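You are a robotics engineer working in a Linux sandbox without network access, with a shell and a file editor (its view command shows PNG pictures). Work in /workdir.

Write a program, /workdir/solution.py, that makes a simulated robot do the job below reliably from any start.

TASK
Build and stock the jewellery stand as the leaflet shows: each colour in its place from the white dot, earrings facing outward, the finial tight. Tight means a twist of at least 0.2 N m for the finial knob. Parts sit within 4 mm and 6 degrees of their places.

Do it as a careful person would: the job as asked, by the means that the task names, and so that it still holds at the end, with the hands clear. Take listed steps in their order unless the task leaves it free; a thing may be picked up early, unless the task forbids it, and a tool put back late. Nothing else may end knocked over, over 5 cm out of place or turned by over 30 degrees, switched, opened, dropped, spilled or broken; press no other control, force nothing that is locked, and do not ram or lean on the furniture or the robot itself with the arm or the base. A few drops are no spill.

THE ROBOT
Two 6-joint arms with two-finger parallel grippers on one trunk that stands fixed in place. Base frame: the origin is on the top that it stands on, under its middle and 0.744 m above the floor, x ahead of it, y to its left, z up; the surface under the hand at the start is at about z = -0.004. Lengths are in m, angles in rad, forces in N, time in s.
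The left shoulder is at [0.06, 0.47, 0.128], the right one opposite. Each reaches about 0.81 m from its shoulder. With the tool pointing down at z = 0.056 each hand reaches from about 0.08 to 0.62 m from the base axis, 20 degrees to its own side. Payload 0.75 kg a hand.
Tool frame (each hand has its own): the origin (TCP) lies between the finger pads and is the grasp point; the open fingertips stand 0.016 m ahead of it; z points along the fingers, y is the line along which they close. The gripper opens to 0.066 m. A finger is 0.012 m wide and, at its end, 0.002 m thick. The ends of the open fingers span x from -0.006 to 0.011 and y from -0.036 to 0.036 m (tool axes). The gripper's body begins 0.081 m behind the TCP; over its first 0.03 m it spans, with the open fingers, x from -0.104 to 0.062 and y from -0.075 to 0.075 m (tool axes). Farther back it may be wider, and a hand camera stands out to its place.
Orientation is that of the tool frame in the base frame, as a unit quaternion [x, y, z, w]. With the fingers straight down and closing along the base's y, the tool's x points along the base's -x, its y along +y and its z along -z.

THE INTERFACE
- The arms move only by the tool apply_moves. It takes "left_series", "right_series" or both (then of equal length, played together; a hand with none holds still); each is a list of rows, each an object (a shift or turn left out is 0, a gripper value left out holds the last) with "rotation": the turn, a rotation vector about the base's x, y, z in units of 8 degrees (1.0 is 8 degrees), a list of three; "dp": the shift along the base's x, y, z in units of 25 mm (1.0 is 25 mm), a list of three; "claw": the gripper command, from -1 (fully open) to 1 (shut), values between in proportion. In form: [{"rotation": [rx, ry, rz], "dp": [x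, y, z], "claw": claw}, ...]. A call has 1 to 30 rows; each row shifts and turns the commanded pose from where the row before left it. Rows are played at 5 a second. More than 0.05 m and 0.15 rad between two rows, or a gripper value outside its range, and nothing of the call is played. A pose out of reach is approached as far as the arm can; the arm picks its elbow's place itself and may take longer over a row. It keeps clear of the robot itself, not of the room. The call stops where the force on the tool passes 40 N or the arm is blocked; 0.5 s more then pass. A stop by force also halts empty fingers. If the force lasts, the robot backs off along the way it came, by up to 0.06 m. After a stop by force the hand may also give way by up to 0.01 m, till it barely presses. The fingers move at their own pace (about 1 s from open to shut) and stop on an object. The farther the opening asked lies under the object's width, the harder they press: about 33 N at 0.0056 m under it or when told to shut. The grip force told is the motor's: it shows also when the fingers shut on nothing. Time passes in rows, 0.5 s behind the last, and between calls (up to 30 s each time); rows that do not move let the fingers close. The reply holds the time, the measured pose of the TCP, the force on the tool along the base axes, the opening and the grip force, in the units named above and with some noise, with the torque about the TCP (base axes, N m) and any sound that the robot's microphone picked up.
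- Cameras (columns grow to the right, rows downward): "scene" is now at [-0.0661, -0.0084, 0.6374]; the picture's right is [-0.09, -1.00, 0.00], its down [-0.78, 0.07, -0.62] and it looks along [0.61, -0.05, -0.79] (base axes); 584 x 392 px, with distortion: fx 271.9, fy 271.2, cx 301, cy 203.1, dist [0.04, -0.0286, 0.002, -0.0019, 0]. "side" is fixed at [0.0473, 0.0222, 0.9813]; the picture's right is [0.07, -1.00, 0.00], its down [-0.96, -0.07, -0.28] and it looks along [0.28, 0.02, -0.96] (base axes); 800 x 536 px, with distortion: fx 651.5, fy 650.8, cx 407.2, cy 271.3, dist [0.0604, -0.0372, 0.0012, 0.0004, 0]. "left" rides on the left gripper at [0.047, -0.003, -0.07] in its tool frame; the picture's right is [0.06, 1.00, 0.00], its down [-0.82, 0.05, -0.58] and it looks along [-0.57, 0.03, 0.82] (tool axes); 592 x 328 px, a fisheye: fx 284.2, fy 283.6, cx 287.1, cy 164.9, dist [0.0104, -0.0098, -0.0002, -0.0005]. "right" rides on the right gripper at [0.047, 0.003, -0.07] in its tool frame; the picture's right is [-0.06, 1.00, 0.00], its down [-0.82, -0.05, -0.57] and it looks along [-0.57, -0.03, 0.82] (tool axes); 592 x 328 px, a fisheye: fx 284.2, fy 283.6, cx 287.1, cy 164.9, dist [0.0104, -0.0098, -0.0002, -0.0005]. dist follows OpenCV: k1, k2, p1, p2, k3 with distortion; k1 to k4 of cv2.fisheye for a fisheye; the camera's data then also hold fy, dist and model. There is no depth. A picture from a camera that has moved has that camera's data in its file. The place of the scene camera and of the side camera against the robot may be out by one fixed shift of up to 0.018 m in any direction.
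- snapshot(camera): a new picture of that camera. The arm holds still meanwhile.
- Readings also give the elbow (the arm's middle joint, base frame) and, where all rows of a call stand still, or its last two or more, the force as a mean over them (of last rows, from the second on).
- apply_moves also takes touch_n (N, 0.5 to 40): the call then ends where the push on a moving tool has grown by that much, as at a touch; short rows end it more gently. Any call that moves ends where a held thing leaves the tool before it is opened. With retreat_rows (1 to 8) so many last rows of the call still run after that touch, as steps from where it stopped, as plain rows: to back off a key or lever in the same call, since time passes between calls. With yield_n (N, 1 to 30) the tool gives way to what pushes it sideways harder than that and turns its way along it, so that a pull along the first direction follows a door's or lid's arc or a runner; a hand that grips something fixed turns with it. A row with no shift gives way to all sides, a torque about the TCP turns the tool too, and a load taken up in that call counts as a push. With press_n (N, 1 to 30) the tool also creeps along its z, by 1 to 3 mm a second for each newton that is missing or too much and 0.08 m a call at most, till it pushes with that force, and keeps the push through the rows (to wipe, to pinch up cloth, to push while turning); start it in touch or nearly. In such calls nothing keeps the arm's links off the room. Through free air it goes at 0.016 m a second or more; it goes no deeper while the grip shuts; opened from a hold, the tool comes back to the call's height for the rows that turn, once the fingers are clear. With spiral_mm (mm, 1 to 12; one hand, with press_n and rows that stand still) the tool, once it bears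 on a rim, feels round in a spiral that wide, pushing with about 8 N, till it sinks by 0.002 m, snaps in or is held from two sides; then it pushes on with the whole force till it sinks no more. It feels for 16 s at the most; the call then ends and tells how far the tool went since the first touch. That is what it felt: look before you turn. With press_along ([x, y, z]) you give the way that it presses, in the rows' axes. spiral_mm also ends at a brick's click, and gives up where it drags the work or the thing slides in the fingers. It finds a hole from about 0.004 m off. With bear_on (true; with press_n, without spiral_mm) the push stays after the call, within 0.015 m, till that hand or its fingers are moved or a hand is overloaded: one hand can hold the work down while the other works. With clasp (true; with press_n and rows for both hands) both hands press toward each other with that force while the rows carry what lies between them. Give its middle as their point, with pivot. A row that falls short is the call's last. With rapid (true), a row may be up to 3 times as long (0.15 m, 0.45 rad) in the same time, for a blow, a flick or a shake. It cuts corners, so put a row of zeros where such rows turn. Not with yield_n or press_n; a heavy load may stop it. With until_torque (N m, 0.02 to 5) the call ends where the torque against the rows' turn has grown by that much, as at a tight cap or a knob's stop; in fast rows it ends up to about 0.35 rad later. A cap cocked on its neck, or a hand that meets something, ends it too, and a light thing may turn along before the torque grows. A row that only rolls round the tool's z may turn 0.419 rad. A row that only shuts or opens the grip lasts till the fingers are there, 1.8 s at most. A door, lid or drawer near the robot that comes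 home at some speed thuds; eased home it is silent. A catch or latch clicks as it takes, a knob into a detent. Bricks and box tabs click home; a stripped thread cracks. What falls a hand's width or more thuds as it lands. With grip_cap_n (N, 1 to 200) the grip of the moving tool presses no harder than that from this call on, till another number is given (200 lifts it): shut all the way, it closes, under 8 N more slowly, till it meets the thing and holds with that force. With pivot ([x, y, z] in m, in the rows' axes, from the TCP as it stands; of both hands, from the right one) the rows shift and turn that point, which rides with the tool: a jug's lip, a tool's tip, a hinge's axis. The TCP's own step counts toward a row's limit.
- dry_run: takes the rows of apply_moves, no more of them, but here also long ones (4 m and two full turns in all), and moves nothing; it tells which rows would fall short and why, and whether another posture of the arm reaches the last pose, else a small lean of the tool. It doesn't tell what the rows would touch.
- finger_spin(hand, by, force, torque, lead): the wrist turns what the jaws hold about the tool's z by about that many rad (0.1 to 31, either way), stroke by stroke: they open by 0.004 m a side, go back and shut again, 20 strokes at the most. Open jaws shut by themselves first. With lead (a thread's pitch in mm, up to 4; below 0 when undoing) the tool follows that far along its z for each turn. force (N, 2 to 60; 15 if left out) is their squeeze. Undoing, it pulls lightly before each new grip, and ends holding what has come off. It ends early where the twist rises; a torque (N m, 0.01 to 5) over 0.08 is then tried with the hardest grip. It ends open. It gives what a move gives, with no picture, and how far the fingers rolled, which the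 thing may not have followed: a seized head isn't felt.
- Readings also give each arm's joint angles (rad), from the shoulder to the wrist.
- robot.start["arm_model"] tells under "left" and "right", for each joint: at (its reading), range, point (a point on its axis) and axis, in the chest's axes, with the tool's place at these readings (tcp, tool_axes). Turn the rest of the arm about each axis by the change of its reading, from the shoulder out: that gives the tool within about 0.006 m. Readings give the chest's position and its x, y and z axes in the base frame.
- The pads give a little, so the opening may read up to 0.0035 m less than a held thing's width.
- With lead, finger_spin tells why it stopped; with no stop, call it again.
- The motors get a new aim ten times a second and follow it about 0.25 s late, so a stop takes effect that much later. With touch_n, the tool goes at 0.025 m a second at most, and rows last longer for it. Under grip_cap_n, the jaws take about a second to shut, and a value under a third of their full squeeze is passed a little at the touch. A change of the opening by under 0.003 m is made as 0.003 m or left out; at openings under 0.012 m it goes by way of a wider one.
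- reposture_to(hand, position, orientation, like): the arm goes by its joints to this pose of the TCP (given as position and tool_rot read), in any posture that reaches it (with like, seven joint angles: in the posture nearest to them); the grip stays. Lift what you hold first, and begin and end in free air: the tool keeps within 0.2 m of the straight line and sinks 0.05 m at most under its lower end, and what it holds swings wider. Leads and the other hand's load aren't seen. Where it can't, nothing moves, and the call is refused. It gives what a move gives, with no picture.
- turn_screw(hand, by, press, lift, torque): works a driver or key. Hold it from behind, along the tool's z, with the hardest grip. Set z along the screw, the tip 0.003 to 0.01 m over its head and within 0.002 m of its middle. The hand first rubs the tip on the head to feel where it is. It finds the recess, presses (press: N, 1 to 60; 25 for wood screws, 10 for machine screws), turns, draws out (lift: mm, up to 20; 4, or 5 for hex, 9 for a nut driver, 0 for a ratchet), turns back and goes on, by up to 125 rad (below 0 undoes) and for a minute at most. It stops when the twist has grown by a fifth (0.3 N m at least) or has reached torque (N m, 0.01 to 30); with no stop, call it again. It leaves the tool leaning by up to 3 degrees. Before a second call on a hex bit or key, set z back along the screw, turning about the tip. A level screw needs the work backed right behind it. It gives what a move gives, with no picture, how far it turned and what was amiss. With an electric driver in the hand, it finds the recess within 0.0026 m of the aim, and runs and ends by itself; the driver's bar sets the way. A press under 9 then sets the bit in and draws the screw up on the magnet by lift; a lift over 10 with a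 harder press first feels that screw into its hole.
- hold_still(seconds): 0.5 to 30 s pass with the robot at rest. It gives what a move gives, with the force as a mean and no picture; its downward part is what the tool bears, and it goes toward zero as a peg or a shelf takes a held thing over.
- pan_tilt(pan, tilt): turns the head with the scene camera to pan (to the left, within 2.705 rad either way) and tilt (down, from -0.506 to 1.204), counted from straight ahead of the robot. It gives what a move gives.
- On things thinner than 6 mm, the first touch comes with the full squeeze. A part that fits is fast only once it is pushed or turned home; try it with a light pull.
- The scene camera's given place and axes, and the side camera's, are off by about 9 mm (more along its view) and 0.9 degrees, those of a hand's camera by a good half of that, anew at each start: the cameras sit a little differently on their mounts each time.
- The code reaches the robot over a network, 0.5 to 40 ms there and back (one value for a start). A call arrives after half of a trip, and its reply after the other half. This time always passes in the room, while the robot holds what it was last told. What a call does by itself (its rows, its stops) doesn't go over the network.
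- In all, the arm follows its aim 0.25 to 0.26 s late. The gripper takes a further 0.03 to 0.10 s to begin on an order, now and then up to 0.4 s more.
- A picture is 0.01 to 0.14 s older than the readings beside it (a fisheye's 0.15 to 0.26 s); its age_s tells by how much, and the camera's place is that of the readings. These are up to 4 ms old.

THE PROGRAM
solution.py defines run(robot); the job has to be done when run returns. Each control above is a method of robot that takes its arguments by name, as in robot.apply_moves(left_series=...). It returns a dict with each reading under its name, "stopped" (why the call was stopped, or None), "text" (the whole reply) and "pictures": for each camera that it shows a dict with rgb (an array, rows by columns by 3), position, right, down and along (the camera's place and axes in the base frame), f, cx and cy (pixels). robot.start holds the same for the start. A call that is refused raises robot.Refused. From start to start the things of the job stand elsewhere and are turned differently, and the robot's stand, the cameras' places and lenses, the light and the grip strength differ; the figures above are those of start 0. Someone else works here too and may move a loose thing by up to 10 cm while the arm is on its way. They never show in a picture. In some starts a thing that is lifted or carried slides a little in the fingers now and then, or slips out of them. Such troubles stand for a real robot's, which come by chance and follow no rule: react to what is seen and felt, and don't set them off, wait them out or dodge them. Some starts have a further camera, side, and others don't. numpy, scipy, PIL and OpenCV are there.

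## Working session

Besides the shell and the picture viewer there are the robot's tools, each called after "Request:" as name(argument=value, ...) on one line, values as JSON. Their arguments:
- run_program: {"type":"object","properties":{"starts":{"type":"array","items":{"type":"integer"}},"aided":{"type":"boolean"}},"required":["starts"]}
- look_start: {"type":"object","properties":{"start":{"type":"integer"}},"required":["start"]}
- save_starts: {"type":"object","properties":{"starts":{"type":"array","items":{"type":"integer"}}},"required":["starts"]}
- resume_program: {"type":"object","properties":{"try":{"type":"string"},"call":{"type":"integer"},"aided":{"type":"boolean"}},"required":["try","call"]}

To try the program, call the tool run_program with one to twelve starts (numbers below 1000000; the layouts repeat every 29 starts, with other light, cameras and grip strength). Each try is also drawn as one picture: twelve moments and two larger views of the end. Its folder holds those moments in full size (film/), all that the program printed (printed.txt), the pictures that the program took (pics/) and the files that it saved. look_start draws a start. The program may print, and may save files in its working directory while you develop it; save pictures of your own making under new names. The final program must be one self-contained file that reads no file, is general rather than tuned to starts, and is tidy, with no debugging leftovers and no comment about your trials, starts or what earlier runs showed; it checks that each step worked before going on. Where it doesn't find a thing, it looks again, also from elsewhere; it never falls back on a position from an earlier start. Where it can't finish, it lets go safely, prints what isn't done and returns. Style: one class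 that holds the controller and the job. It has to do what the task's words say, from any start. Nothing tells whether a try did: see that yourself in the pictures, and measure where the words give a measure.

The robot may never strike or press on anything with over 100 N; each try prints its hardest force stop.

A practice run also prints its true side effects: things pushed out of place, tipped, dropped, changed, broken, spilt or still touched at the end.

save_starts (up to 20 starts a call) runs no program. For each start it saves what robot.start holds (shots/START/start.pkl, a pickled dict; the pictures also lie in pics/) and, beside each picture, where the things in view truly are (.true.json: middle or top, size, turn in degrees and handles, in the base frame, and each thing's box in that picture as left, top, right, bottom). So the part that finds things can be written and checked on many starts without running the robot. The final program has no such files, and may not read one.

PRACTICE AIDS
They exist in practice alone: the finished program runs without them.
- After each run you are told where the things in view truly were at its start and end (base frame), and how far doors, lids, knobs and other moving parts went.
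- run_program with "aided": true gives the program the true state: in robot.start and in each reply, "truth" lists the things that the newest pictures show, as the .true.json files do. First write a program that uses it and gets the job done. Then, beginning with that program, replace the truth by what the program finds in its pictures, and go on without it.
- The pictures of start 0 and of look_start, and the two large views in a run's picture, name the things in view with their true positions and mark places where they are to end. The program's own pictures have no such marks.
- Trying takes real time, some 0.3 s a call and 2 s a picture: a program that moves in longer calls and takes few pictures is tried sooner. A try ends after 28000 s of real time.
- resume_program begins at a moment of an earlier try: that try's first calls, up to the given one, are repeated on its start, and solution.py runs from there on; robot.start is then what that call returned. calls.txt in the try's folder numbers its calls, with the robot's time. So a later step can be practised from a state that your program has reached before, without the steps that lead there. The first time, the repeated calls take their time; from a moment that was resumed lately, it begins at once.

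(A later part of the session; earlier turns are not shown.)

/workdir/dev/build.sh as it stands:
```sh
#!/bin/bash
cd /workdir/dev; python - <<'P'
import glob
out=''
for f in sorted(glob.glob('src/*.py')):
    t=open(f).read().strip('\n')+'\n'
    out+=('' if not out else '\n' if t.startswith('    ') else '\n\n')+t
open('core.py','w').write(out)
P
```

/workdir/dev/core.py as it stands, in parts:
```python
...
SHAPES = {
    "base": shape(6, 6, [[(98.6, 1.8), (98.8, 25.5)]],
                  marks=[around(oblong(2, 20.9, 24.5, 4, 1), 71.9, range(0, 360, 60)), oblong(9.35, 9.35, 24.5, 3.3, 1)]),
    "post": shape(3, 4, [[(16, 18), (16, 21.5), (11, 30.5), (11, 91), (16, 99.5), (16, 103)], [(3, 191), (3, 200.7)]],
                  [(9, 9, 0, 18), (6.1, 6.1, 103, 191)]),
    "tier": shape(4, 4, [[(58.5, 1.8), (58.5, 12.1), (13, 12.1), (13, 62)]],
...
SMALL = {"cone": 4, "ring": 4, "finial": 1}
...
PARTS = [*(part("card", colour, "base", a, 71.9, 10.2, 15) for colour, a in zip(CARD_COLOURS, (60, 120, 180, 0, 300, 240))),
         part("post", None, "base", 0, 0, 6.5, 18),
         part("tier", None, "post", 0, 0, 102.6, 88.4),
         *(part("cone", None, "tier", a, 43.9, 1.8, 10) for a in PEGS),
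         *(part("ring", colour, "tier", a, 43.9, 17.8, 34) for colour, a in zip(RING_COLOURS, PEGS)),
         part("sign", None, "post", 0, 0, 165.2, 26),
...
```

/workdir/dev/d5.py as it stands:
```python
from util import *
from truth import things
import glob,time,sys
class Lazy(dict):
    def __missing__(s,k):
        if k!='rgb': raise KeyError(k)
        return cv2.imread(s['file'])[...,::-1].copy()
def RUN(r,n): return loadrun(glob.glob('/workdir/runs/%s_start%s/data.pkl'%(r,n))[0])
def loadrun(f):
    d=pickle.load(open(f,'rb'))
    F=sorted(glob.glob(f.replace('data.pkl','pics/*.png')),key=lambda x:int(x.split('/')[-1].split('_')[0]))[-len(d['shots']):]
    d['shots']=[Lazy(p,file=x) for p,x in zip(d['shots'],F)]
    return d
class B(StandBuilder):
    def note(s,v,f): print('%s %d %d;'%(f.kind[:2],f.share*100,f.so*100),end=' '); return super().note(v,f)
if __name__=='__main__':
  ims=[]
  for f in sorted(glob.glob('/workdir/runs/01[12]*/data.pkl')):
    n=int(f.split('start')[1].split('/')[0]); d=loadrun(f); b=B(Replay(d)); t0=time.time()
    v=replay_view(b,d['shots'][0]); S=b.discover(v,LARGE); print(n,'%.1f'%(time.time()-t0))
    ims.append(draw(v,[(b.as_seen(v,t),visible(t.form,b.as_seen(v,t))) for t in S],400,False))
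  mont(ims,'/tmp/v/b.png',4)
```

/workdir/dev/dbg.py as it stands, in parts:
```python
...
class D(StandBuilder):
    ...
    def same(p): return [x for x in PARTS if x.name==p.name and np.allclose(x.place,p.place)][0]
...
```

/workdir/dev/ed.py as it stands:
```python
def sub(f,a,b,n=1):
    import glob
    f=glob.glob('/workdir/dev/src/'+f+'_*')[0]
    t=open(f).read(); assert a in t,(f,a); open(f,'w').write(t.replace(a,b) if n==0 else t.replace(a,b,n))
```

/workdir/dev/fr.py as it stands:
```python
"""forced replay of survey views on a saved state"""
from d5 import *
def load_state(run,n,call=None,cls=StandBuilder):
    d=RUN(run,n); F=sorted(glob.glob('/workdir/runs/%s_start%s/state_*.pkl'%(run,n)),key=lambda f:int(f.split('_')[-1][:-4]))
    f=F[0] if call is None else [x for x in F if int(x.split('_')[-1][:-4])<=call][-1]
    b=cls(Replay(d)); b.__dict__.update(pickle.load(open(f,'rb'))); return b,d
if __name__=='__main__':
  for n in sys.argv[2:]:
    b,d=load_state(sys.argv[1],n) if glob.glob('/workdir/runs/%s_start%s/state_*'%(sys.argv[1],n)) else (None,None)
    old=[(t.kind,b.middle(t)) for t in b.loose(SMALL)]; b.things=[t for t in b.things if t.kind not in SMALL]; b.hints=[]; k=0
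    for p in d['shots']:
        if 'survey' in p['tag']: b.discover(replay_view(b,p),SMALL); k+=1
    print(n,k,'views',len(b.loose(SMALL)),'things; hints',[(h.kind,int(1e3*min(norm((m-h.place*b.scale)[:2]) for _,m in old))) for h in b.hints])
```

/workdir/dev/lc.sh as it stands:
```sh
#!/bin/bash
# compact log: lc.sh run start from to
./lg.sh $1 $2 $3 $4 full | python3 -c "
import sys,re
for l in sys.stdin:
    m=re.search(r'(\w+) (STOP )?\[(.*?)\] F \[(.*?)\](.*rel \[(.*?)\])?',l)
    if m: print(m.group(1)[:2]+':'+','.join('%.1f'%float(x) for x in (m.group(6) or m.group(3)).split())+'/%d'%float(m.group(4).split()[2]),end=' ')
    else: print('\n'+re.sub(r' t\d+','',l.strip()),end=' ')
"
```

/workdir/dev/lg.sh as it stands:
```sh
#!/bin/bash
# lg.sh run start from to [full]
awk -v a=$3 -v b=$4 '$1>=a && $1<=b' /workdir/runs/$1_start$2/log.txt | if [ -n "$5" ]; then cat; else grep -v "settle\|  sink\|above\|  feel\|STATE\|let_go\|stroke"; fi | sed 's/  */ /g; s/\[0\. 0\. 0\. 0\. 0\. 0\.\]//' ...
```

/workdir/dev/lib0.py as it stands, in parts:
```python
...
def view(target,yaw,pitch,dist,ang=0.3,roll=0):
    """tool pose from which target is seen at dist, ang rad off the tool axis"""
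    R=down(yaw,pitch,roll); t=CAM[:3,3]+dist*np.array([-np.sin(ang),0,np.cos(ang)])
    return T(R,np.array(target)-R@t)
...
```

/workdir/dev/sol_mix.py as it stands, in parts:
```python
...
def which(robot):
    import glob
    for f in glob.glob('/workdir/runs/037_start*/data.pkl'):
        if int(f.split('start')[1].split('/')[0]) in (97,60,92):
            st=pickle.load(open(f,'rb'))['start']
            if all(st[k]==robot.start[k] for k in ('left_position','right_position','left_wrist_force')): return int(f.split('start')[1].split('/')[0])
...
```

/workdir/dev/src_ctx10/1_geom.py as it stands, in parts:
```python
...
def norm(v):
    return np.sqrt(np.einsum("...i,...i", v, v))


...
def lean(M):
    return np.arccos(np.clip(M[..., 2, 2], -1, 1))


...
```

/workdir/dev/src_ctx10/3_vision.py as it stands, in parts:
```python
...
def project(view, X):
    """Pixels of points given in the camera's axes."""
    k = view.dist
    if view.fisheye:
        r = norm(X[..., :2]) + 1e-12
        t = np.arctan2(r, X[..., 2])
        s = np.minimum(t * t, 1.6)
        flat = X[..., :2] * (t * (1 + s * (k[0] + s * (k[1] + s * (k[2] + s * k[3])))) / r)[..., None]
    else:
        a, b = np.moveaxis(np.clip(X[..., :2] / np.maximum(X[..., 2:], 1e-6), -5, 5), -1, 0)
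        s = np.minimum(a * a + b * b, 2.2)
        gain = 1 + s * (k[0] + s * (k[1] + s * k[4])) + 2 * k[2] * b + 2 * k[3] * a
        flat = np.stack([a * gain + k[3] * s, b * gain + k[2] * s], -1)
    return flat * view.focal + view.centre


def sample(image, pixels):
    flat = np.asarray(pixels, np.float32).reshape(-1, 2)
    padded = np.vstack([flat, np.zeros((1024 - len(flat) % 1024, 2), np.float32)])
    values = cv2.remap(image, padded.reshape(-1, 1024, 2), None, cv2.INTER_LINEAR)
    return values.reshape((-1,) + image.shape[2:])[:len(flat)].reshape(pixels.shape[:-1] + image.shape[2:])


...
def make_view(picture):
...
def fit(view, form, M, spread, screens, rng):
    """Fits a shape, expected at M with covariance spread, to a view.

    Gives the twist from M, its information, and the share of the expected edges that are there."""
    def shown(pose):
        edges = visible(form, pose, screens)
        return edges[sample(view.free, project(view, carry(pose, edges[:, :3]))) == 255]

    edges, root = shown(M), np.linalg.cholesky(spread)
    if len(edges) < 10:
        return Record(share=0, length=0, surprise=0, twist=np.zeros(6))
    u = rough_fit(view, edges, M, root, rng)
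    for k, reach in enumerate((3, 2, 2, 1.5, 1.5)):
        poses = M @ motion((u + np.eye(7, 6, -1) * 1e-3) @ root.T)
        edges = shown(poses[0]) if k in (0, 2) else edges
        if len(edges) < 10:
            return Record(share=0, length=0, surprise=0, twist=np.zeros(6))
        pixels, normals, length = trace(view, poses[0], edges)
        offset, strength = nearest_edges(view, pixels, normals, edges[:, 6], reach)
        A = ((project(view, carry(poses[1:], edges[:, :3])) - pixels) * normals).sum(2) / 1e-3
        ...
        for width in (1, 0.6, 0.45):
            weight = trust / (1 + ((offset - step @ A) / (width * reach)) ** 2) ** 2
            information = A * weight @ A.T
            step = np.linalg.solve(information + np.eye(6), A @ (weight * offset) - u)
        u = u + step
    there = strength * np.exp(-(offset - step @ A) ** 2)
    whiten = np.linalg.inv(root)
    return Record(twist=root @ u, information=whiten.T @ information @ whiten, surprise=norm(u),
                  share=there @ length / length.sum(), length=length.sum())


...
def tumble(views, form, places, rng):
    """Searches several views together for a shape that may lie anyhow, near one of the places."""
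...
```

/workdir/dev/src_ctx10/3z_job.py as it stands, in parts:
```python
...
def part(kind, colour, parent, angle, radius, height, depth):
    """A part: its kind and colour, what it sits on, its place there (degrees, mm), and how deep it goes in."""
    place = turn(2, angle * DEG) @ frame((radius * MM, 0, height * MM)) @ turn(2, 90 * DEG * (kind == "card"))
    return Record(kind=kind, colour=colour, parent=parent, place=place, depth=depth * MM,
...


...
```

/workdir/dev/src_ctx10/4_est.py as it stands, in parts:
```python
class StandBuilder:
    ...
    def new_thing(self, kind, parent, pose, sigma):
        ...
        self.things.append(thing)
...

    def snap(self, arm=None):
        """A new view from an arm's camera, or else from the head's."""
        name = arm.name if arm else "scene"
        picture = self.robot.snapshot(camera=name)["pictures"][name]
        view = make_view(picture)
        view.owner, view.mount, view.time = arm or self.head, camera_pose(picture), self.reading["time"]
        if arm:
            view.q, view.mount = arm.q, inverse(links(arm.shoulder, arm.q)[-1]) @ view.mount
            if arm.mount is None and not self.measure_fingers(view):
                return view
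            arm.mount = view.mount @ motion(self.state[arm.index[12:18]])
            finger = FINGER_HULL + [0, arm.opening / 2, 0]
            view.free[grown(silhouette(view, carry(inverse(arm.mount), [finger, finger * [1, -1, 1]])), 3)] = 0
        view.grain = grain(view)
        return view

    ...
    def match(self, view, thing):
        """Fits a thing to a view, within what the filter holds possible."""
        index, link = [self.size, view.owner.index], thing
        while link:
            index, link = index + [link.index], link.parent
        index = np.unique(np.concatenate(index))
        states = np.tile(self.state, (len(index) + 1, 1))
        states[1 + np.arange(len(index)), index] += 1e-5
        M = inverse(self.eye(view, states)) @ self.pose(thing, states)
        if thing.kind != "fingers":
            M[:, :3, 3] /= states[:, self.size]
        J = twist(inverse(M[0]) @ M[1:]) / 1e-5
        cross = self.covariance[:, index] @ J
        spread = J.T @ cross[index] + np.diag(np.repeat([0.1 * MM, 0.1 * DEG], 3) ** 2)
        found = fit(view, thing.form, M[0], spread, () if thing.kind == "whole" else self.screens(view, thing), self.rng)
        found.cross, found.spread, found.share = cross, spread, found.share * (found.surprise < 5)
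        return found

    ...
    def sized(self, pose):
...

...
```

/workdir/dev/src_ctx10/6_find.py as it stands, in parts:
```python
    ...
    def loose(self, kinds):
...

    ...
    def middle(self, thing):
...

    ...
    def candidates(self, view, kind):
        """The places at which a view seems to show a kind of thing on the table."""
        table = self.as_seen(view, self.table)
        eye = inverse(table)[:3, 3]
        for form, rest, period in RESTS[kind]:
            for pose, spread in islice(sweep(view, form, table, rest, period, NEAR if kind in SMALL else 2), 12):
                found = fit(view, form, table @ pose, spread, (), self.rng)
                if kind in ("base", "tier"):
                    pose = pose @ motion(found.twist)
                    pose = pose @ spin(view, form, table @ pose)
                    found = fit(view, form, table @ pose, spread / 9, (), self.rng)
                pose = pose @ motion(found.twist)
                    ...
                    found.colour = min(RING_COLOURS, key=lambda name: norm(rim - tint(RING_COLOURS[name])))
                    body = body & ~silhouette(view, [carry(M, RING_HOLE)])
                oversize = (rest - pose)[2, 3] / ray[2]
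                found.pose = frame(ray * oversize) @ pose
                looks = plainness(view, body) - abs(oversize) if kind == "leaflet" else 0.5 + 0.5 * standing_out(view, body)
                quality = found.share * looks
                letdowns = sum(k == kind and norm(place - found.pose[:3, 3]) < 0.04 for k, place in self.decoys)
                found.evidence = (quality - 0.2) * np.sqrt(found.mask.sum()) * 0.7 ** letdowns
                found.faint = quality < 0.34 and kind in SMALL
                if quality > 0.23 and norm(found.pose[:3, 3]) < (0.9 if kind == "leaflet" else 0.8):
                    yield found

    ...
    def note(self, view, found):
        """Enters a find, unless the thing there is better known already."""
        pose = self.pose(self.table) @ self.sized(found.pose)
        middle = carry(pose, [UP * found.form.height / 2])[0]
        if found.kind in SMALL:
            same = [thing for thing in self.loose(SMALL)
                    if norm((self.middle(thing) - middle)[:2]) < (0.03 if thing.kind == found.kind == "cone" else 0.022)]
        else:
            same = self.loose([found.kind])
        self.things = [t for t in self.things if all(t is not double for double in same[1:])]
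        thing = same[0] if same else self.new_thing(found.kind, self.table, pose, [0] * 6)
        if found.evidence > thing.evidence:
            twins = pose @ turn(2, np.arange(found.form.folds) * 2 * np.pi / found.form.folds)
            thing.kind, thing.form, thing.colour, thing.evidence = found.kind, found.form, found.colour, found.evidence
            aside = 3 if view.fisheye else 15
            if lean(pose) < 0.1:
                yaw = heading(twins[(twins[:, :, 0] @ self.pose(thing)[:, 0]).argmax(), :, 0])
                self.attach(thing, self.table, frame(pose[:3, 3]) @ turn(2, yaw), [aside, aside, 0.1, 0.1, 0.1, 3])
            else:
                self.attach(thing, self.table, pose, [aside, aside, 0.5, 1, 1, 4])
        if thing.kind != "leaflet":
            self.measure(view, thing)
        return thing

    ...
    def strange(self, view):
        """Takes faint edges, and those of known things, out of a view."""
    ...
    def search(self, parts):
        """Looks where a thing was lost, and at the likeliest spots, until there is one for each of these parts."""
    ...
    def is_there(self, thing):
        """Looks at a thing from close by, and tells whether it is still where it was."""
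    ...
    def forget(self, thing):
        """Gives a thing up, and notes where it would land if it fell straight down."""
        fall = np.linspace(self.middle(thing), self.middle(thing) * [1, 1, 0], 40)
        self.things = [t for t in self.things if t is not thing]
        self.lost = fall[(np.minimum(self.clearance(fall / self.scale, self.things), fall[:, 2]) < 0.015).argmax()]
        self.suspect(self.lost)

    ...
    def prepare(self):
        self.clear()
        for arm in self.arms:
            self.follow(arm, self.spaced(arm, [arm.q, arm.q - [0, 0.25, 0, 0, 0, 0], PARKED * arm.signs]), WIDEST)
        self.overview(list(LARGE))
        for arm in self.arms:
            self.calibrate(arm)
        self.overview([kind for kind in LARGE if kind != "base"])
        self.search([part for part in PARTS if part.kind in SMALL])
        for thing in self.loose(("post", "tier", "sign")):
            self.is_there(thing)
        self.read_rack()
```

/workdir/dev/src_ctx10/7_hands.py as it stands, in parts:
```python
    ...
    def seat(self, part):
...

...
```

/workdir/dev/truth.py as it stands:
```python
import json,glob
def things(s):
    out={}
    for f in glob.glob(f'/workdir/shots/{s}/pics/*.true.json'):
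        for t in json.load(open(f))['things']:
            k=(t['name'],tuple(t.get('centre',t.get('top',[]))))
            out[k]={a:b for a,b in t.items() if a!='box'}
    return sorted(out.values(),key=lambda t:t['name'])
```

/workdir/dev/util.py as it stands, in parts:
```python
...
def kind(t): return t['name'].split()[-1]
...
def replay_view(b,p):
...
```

View /tmp/v/b.png

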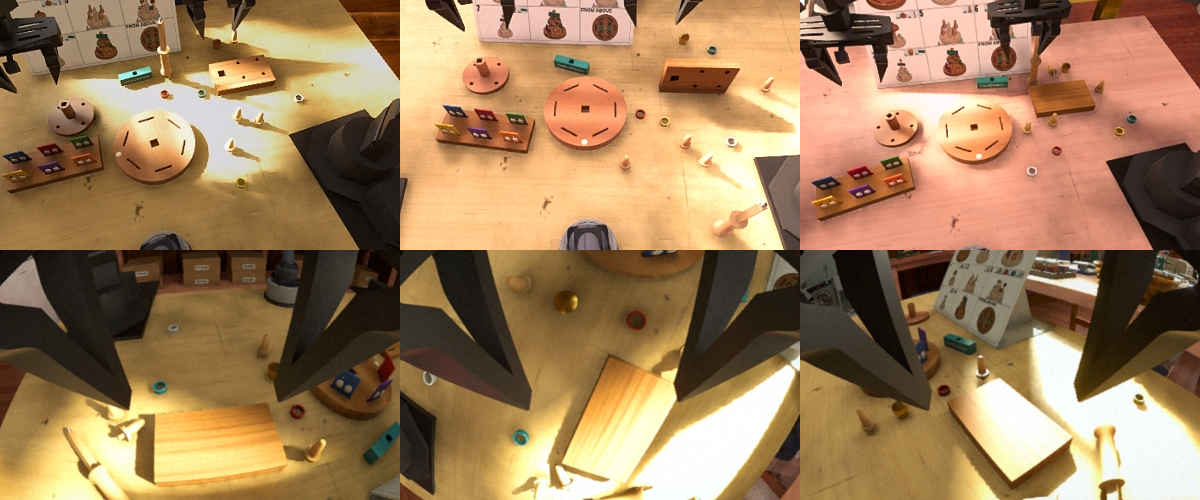

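```bash
cd /workdir/dev; python3 - <<'E'
from fr import *
b,d=load_state('041',129,150)
print([(t.kind[:2],b.middle(t)[:2].round(2).tolist(),round(float(t.evidence),1)) for t in b.things if t.kind in SMALL], sum('survey' in p['tag'] for p in d['shots']))
E=[]
for f in sorted(glob.glob('/workdir/runs/039*/data.pkl')+glob.glob('/workdir/runs/041*/data.pkl')):
    r,n=f.split('/')[3].split('_start'); F=sorted(int(x.split('_')[-1][:-4]) for x in glob.glob(f.replace('data.pkl','state_*')))
    b,d=load_state(r,n,F[1]); T=[t for t in things(int(n)%29) if kind(t) in SMALL]
    print(n,sum('survey' in p['tag'] and 'prepare' in p['tag'] for p in d['shots']),'views',[(t.kind[:2],round(float(t.evidence),1))+(('GHOST',) if t.kind!='finial' and min(norm((b.middle(t)-x['centre'])[:2]) for x in T)>.06 else ()) for t in b.things if t.kind in SMALL and t.evidence<9])
E
```

```text
[('fi', [0.3, -0.12], 23.2), ('co', [0.24, -0.12], 13.4), ('ri', [0.38, -0.1], 13.4), ('co', [0.45, -0.11], 17.7), ('ri', [0.15, -0.3], 14.4), ('ri', [0.31, -0.31], 13.9), ('co', [0.39, -0.34], 11.4), ('co', [0.46, -0.38], 2.1), ('co', [0.37, -0.37], 9.3), ('ri', [0.63, -0.31], 6.3)] 30
117 27 views []
118 29 views [('ri', 8.3)]
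119 11 views [('ri', 5.7)]
120 18 views [('ri', 7.0), ('ri', 5.7)]
121 7 views []
125 15 views [('co', 5.4)]
126 29 views [('ri', 9.0), ('co', 8.8)]
136 7 views [('co', 8.5), ('ri', 5.6)]
30 21 views [('co', 8.5)]
60 12 views [('co', 7.6), ('ri', 8.0), ('ri', 6.5)]
122 23 views [('ri', 8.4), ('co', 7.9), ('co', 8.9)]
123 24 views [('co', 4.1, 'GHOST')]
124 9 views [('ri', 8.6), ('ri', 5.5)]
127 14 views []
128 30 views [('ri', 6.0)]
129 30 views [('co', 2.1), ('ri', 6.3)]
130 17 views [('ri', 6.9), ('ri', 8.4), ('ri', 8.2), ('ri', 6.1)]
131 14 views [('ri', 5.4)]
132 13 views [('co', 5.5, 'GHOST'), ('ri', 7.2), ('ri', 6.4)]
147 25 views [('ri', 3.5)]
```

```bash
cd /workdir/dev; python3 - <<'E'
from ed import sub
sub('3','''    if view.fisheye:
        rows, columns''','''    view.glare = cv2.erode(np.float32((colour > 0.94 * colour.max((0, 1))).all(2)), np.ones((3, 3)))
    if view.fisheye:
        rows, columns''')
sub('3','''    Gives the twist from M, its information, and the share of the expected edges that are there."""''',
'''    Gives the twist from M, its information, and the shares of the expected edges that are there or lost in glare."""''')
sub('3','''    edges, root = shown(M), np.linalg.cholesky(spread)
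    if len(edges) < 10:
        return Record(share=0, length=0, surprise=0, twist=np.zeros(6))''','''    edges, root = shown(M), np.linalg.cholesky(spread)
    unseen = Record(share=0, glare=0, length=0, surprise=0, twist=np.zeros(6))
    if len(edges) < 10:
        return unseen''')
sub('3','''            return Record(share=0, length=0, surprise=0, twist=np.zeros(6))''','''            return unseen''')
sub('3','''                  share=there @ length / length.sum(), length=length.sum())''','''                  share=np.average(there, weights=length), length=length.sum(),
                  glare=np.average(sample(view.glare, pixels), weights=length))''')
sub('4','''        found.cross, found.spread, found.share = cross, spread, found.share * (found.surprise < 5)
''','''        found.cross, found.spread = cross, spread
        found.share *= (found.surprise < 5) / (1 - 0.7 * found.glare)
''')
sub('4','''    def snap(self, arm=None):''','''    def discard(self, thing):
        self.things = [t for t in self.things if t is not thing]

    def snap(self, arm=None):''')
sub('6','''                found.faint = quality''','''                found.evidence *= 0.5 if kind == "post" and lean(rest) > 1 else 1
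                found.faint = quality''')
sub('6','''        """The places at which a view seems to show a kind of thing on the table."""''','''        """The places at which a view seems to show a kind of thing on the table.

        A lying post counts less, as a standing one's shadow can look like it."""''')
sub('6','''        self.things = [t for t in self.things if all(t is not double for double in same[1:])]
''','''        for double in same[1:]:
            self.discard(double)
''')
sub('6','''        self.things = [t for t in self.things if t is not thing]
        self.lost''','''        self.discard(thing)
        self.lost''')
sub('6','''        self.search([part for part in PARTS if part.kind in SMALL])
''','''        small = [part for part in PARTS if part.kind in SMALL]
        self.search(small)
        for thing in self.loose(SMALL):
            if thing.evidence < 7 and not self.is_there(thing):
                self.discard(thing)
        self.search(small)
''')
E
./build.sh; cat > g8.py <<'E'
from fr import *
import random
b,d=load_state('041',129,382)
T=[t for t in d['shots'][121]['truth'] if 'post' in t['name']][0]; print(T)
V=[b.strange(replay_view(b,d['shots'][k])) for k in (121,122,123)]
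for yaw in range(0,360,360):
    pose=tumble(V,SHAPES['post'],np.array([T['centre']])/b.scale+[0,0,.01],b.rng); print(pose[:3,3]*b.scale,pose[:3,2])
    t=b.new_thing('post',b.table,b.pose(b.table)@b.sized(pose),[.7]*3+[1.5]*3)
    for v in V: f=b.match(v,t); print('%.2f glare %.2f len %.0f'%(f.share,f.glare,f.length))
# glare in ordinary starts
for f in sorted(glob.glob('/workdir/runs/041*/data.pkl')+glob.glob('/workdir/runs/039*/data.pkl')):
    d=loadrun(f); G=[make_view(p).glare.mean() for p in d['shots'][::9]]; print(f.split('/')[3][9:],'%.3f/%.3f'%(np.mean(G),max(G)),end='; ')
E
python3 g8.py
```

```text
{'name': 'stand post', 'centre': [0.461, -0.376, 0.005], 'size': [0.03, 0.03, 0.187], 'yaw': -44.0, 'tilt': 90, 'foot_top_z': [-0.015, 0.026]}
[ 0.53 -0.31  0.01] [-0.71 -0.7   0.07]
0.59 glare 0.00 len 349
0.39 glare 0.18 len 104
0.46 glare 0.13 len 338
117 0.001/0.005; 118 0.001/0.008; 119 0.002/0.030; 120 0.000/0.002; 121 0.001/0.015; 125 0.002/0.014; 126 0.001/0.008; 136 0.000/0.006; 30 0.004/0.037; 60 0.005/0.055; 122 0.001/0.004; 123 0.005/0.031; 124 0.001/0.017; 127 0.007/0.046; 128 0.000/0.002; 129 0.036/0.162; 130 0.001/0.014; 131 0.004/0.045; 132 0.004/0.031; 147 0.003/0.035; 
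```

```bash
cd /workdir/dev; ./lc.sh 041 127 283 356 | grep -v "see card 0.00\|see base" | cut -c1-900 | head -40; python3 - <<'E'
from d5 import *
d=RUN('041',128)
for p in d['shots'][-12:-9]: print([(t['centre']) for t in p['truth'] if 'resin' in t['name']])
E
cat tq2.py | head -20
```

```text
si:0.9,-0.8,3.8/3 si:2.2,-2.2,3.5/8 fe:1.5,-1.2,16.6/-4 se:-0.3,1.2,17.6/-3 se:0.6,0.2,17.6/-2 si:0.7,-0.7,14.1/2 si:0.8,-1.1,10.3/2 si:1.1,-1.8,7.0/3 si:1.3,-1.9,3.8/3 si:3.0,-3.4,3.3/10 fe:2.5,-3.3,17.8/-3 se:-1.0,1.2,15.8/-1 se:-1.4,1.8,16.4/-4 se:-0.4,-0.6,16.7/-3 se:0.3,0.1,17.9/-2 si:0.8,0.2,14.9/2 si:-0.4,-0.1,13.6/0 si:1.1,-1.5,12.4/2 si:-0.0,0.4,10.3/2 si:-0.1,0.3,9.4/3 si:0.4,-0.3,7.8/3 si:0.3,-0.2,6.4/2 si:0.3,-0.2,5.2/3 si:0.4,-0.6,4.0/3 si:1.3,-1.2,3.8/8 fe:1.6,-1.4,20.2/-4 se:-0.4,-1.7,20.4/-1 se:0.9,-0.3,19.2/-1 se:1.0,-0.8,19.2/1 se:0.5,-1.0,19.1/2 si:0.4,-0.9,16.3/2 si:0.6,-1.2,14.3/3 si:0.7,-1.3,11.8/3 si:0.6,-1.5,9.5/2 si:0.5,-1.3,6.8/2 si:1.0,-1.3,3.8/3 si:1.4,-1.8,3.7/4 si:1.5,-2.1,3.6/7 fe:0.8,-1.7,17.6/-3 se:-0.4,1.7,17.1/-1 se:0.0,0.3,17.7/-3 si:0.7,-1.0,15.6/3 si:0.8,-1.1,13.7/3 si:0.4,-0.1,11.8/2 si:0.0,-0.2,9.2/3 si:0.6,0.1,6.6/3 si:0.6,-0.4,4.1/3 si:1.7,-1.0,3
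332 TROUBLE red card it does not go in 
332 STATE red card 
335 see card 0.92 len198 sur2.6 [-0.1 0.3 0.8 -0.2 -0.4 -0.1] #82 
335 see card 0.77 len141 sur0.6 [ 0.1 0.1 -0.2 0.1 -0. 0. ] #82 
335 see card 0.86 len167 sur0.5 [-0. -0. -0.2 0. -0. 0. ] #82 
335 see card 0.68 len114 sur0.5 [-0. -0.1 0.1 -0. -0.1 -0. ] #82 
335 see card 0.23 len198 sur0.2 BAD  #82 
335 HANDOVER 
338 see card 0.70/0.73 len237 sur1.7 [ 0.2 -0. 0.1 -0.1 0. 0.3] #83 
341 see card 0.79/0.79 len368 sur2.2 [ 1.8 0.3 -3.2 -0.7 1.7 -0.1] #84 
341 ear 1.53 
341 ear 0.81 
343 see card 0.83/0.85 len186 sur0.7 [-0.7 0.1 -0.1 0.6 0.1 -1. ] #85 
345 INSERT 0.015 
346 see card 0.80/0.76 len231 sur0.8 [ 0.4 -0.4 -0.8 0. 0.2 1.1] #86 
346 see card 0.95 len89 sur0.8 [-0.3 0.2 -0. 0.1 0. -0.2] #86 
346 see card 0.44 len201 sur0.3 BAD  #86 fe:-0.7,0.4,34.1/0 fe:0.1,0.7,26.6/2 
349 see card 0.64 len22 sur0.3 [-0.1 -0. 0. -0. 0. -0.1] #87 
349 see card 0.96 len52 sur0.4 [-0.1 0.1 -0. 0.1 0. -0.1] #87 
349 see card 0.42 len207 sur0.3 BAD  #87 se:0.2,-0.4,20.4/3 si:0.1,-0.6,17.9/2 si:0.0,-0.5,15.8/2 si:0.1,-0.4,13.6/3 si:0.5,-1.2,11.2/2 si:0.6,-1.2,8.6/2 si:0.5,-0.9,5.4/2 
[[0.278, 0.046, 0.121], [0.283, 0.103, 0.121], [0.225, 0.108, 0.121], [0.22, 0.05, 0.121]]
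[[0.278, 0.046, 0.121], [0.283, 0.103, 0.121], [0.225, 0.108, 0.121], [0.22, 0.05, 0.121]]
[[0.278, 0.046, 0.121], [0.283, 0.103, 0.121], [0.225, 0.108, 0.121], [0.22, 0.05, 0.121]]
from d5 import *
for n in sys.argv[2:]:
    d=RUN(sys.argv[1],n); S=[]; prev=None
    for c in d['calls']:
        if c[0]!='apply_moves' or 'tighten' not in c[3]: continue
        a='left' if 'left_series' in c[1] else 'right'; r=c[2]
        if 'stroke' in c[3]:
            if 'stroke' not in prev[3]: S.append([]); z0=prev[2][a+'_position'][2]
            S[-1].append((r[a+'_moment'][2],*r[a+'_mean force'],(r[a+'_position'][2]-z0)*1e3,r[a+'_opening']*1e3,z0*1e3,np.degrees(np.arccos(-Rotation.from_quat(r[a+'_tool_rot']).as_matrix()[2,2]))))
        prev=c
    for s in S:
        s=np.array(s)
        if s[:,0].mean()>.13:
            print(n,a,'z0 %.1f tilt %.0f'%tuple(s[0,6:]))
            for nm,v in(('M',s[:,0]*100),('Fz',s[:,3]),('Fh',norm(s[:,1:3])),('dz',s[:,4]),('op',s[:,5]*10-250)): print('   %2s'%nm,' '.join('%3.0f'%x for x in v))
```

```bash
cd /workdir/dev; python3 - <<'E'
from ed import sub
sub('7','''0.0022 if thing.kind == "finial" else 0.003 if seat.depth < 0.016 else 0.006''','''0.0022 if thing.kind == "finial" else np.clip(seat.depth / 3, 0.003, 0.006)''')
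E
./build.sh; python3 -c "import core"; df -h /workdir | tail -1
```

```text
/dev/vda        252G  9.8G   72G  13% /
```

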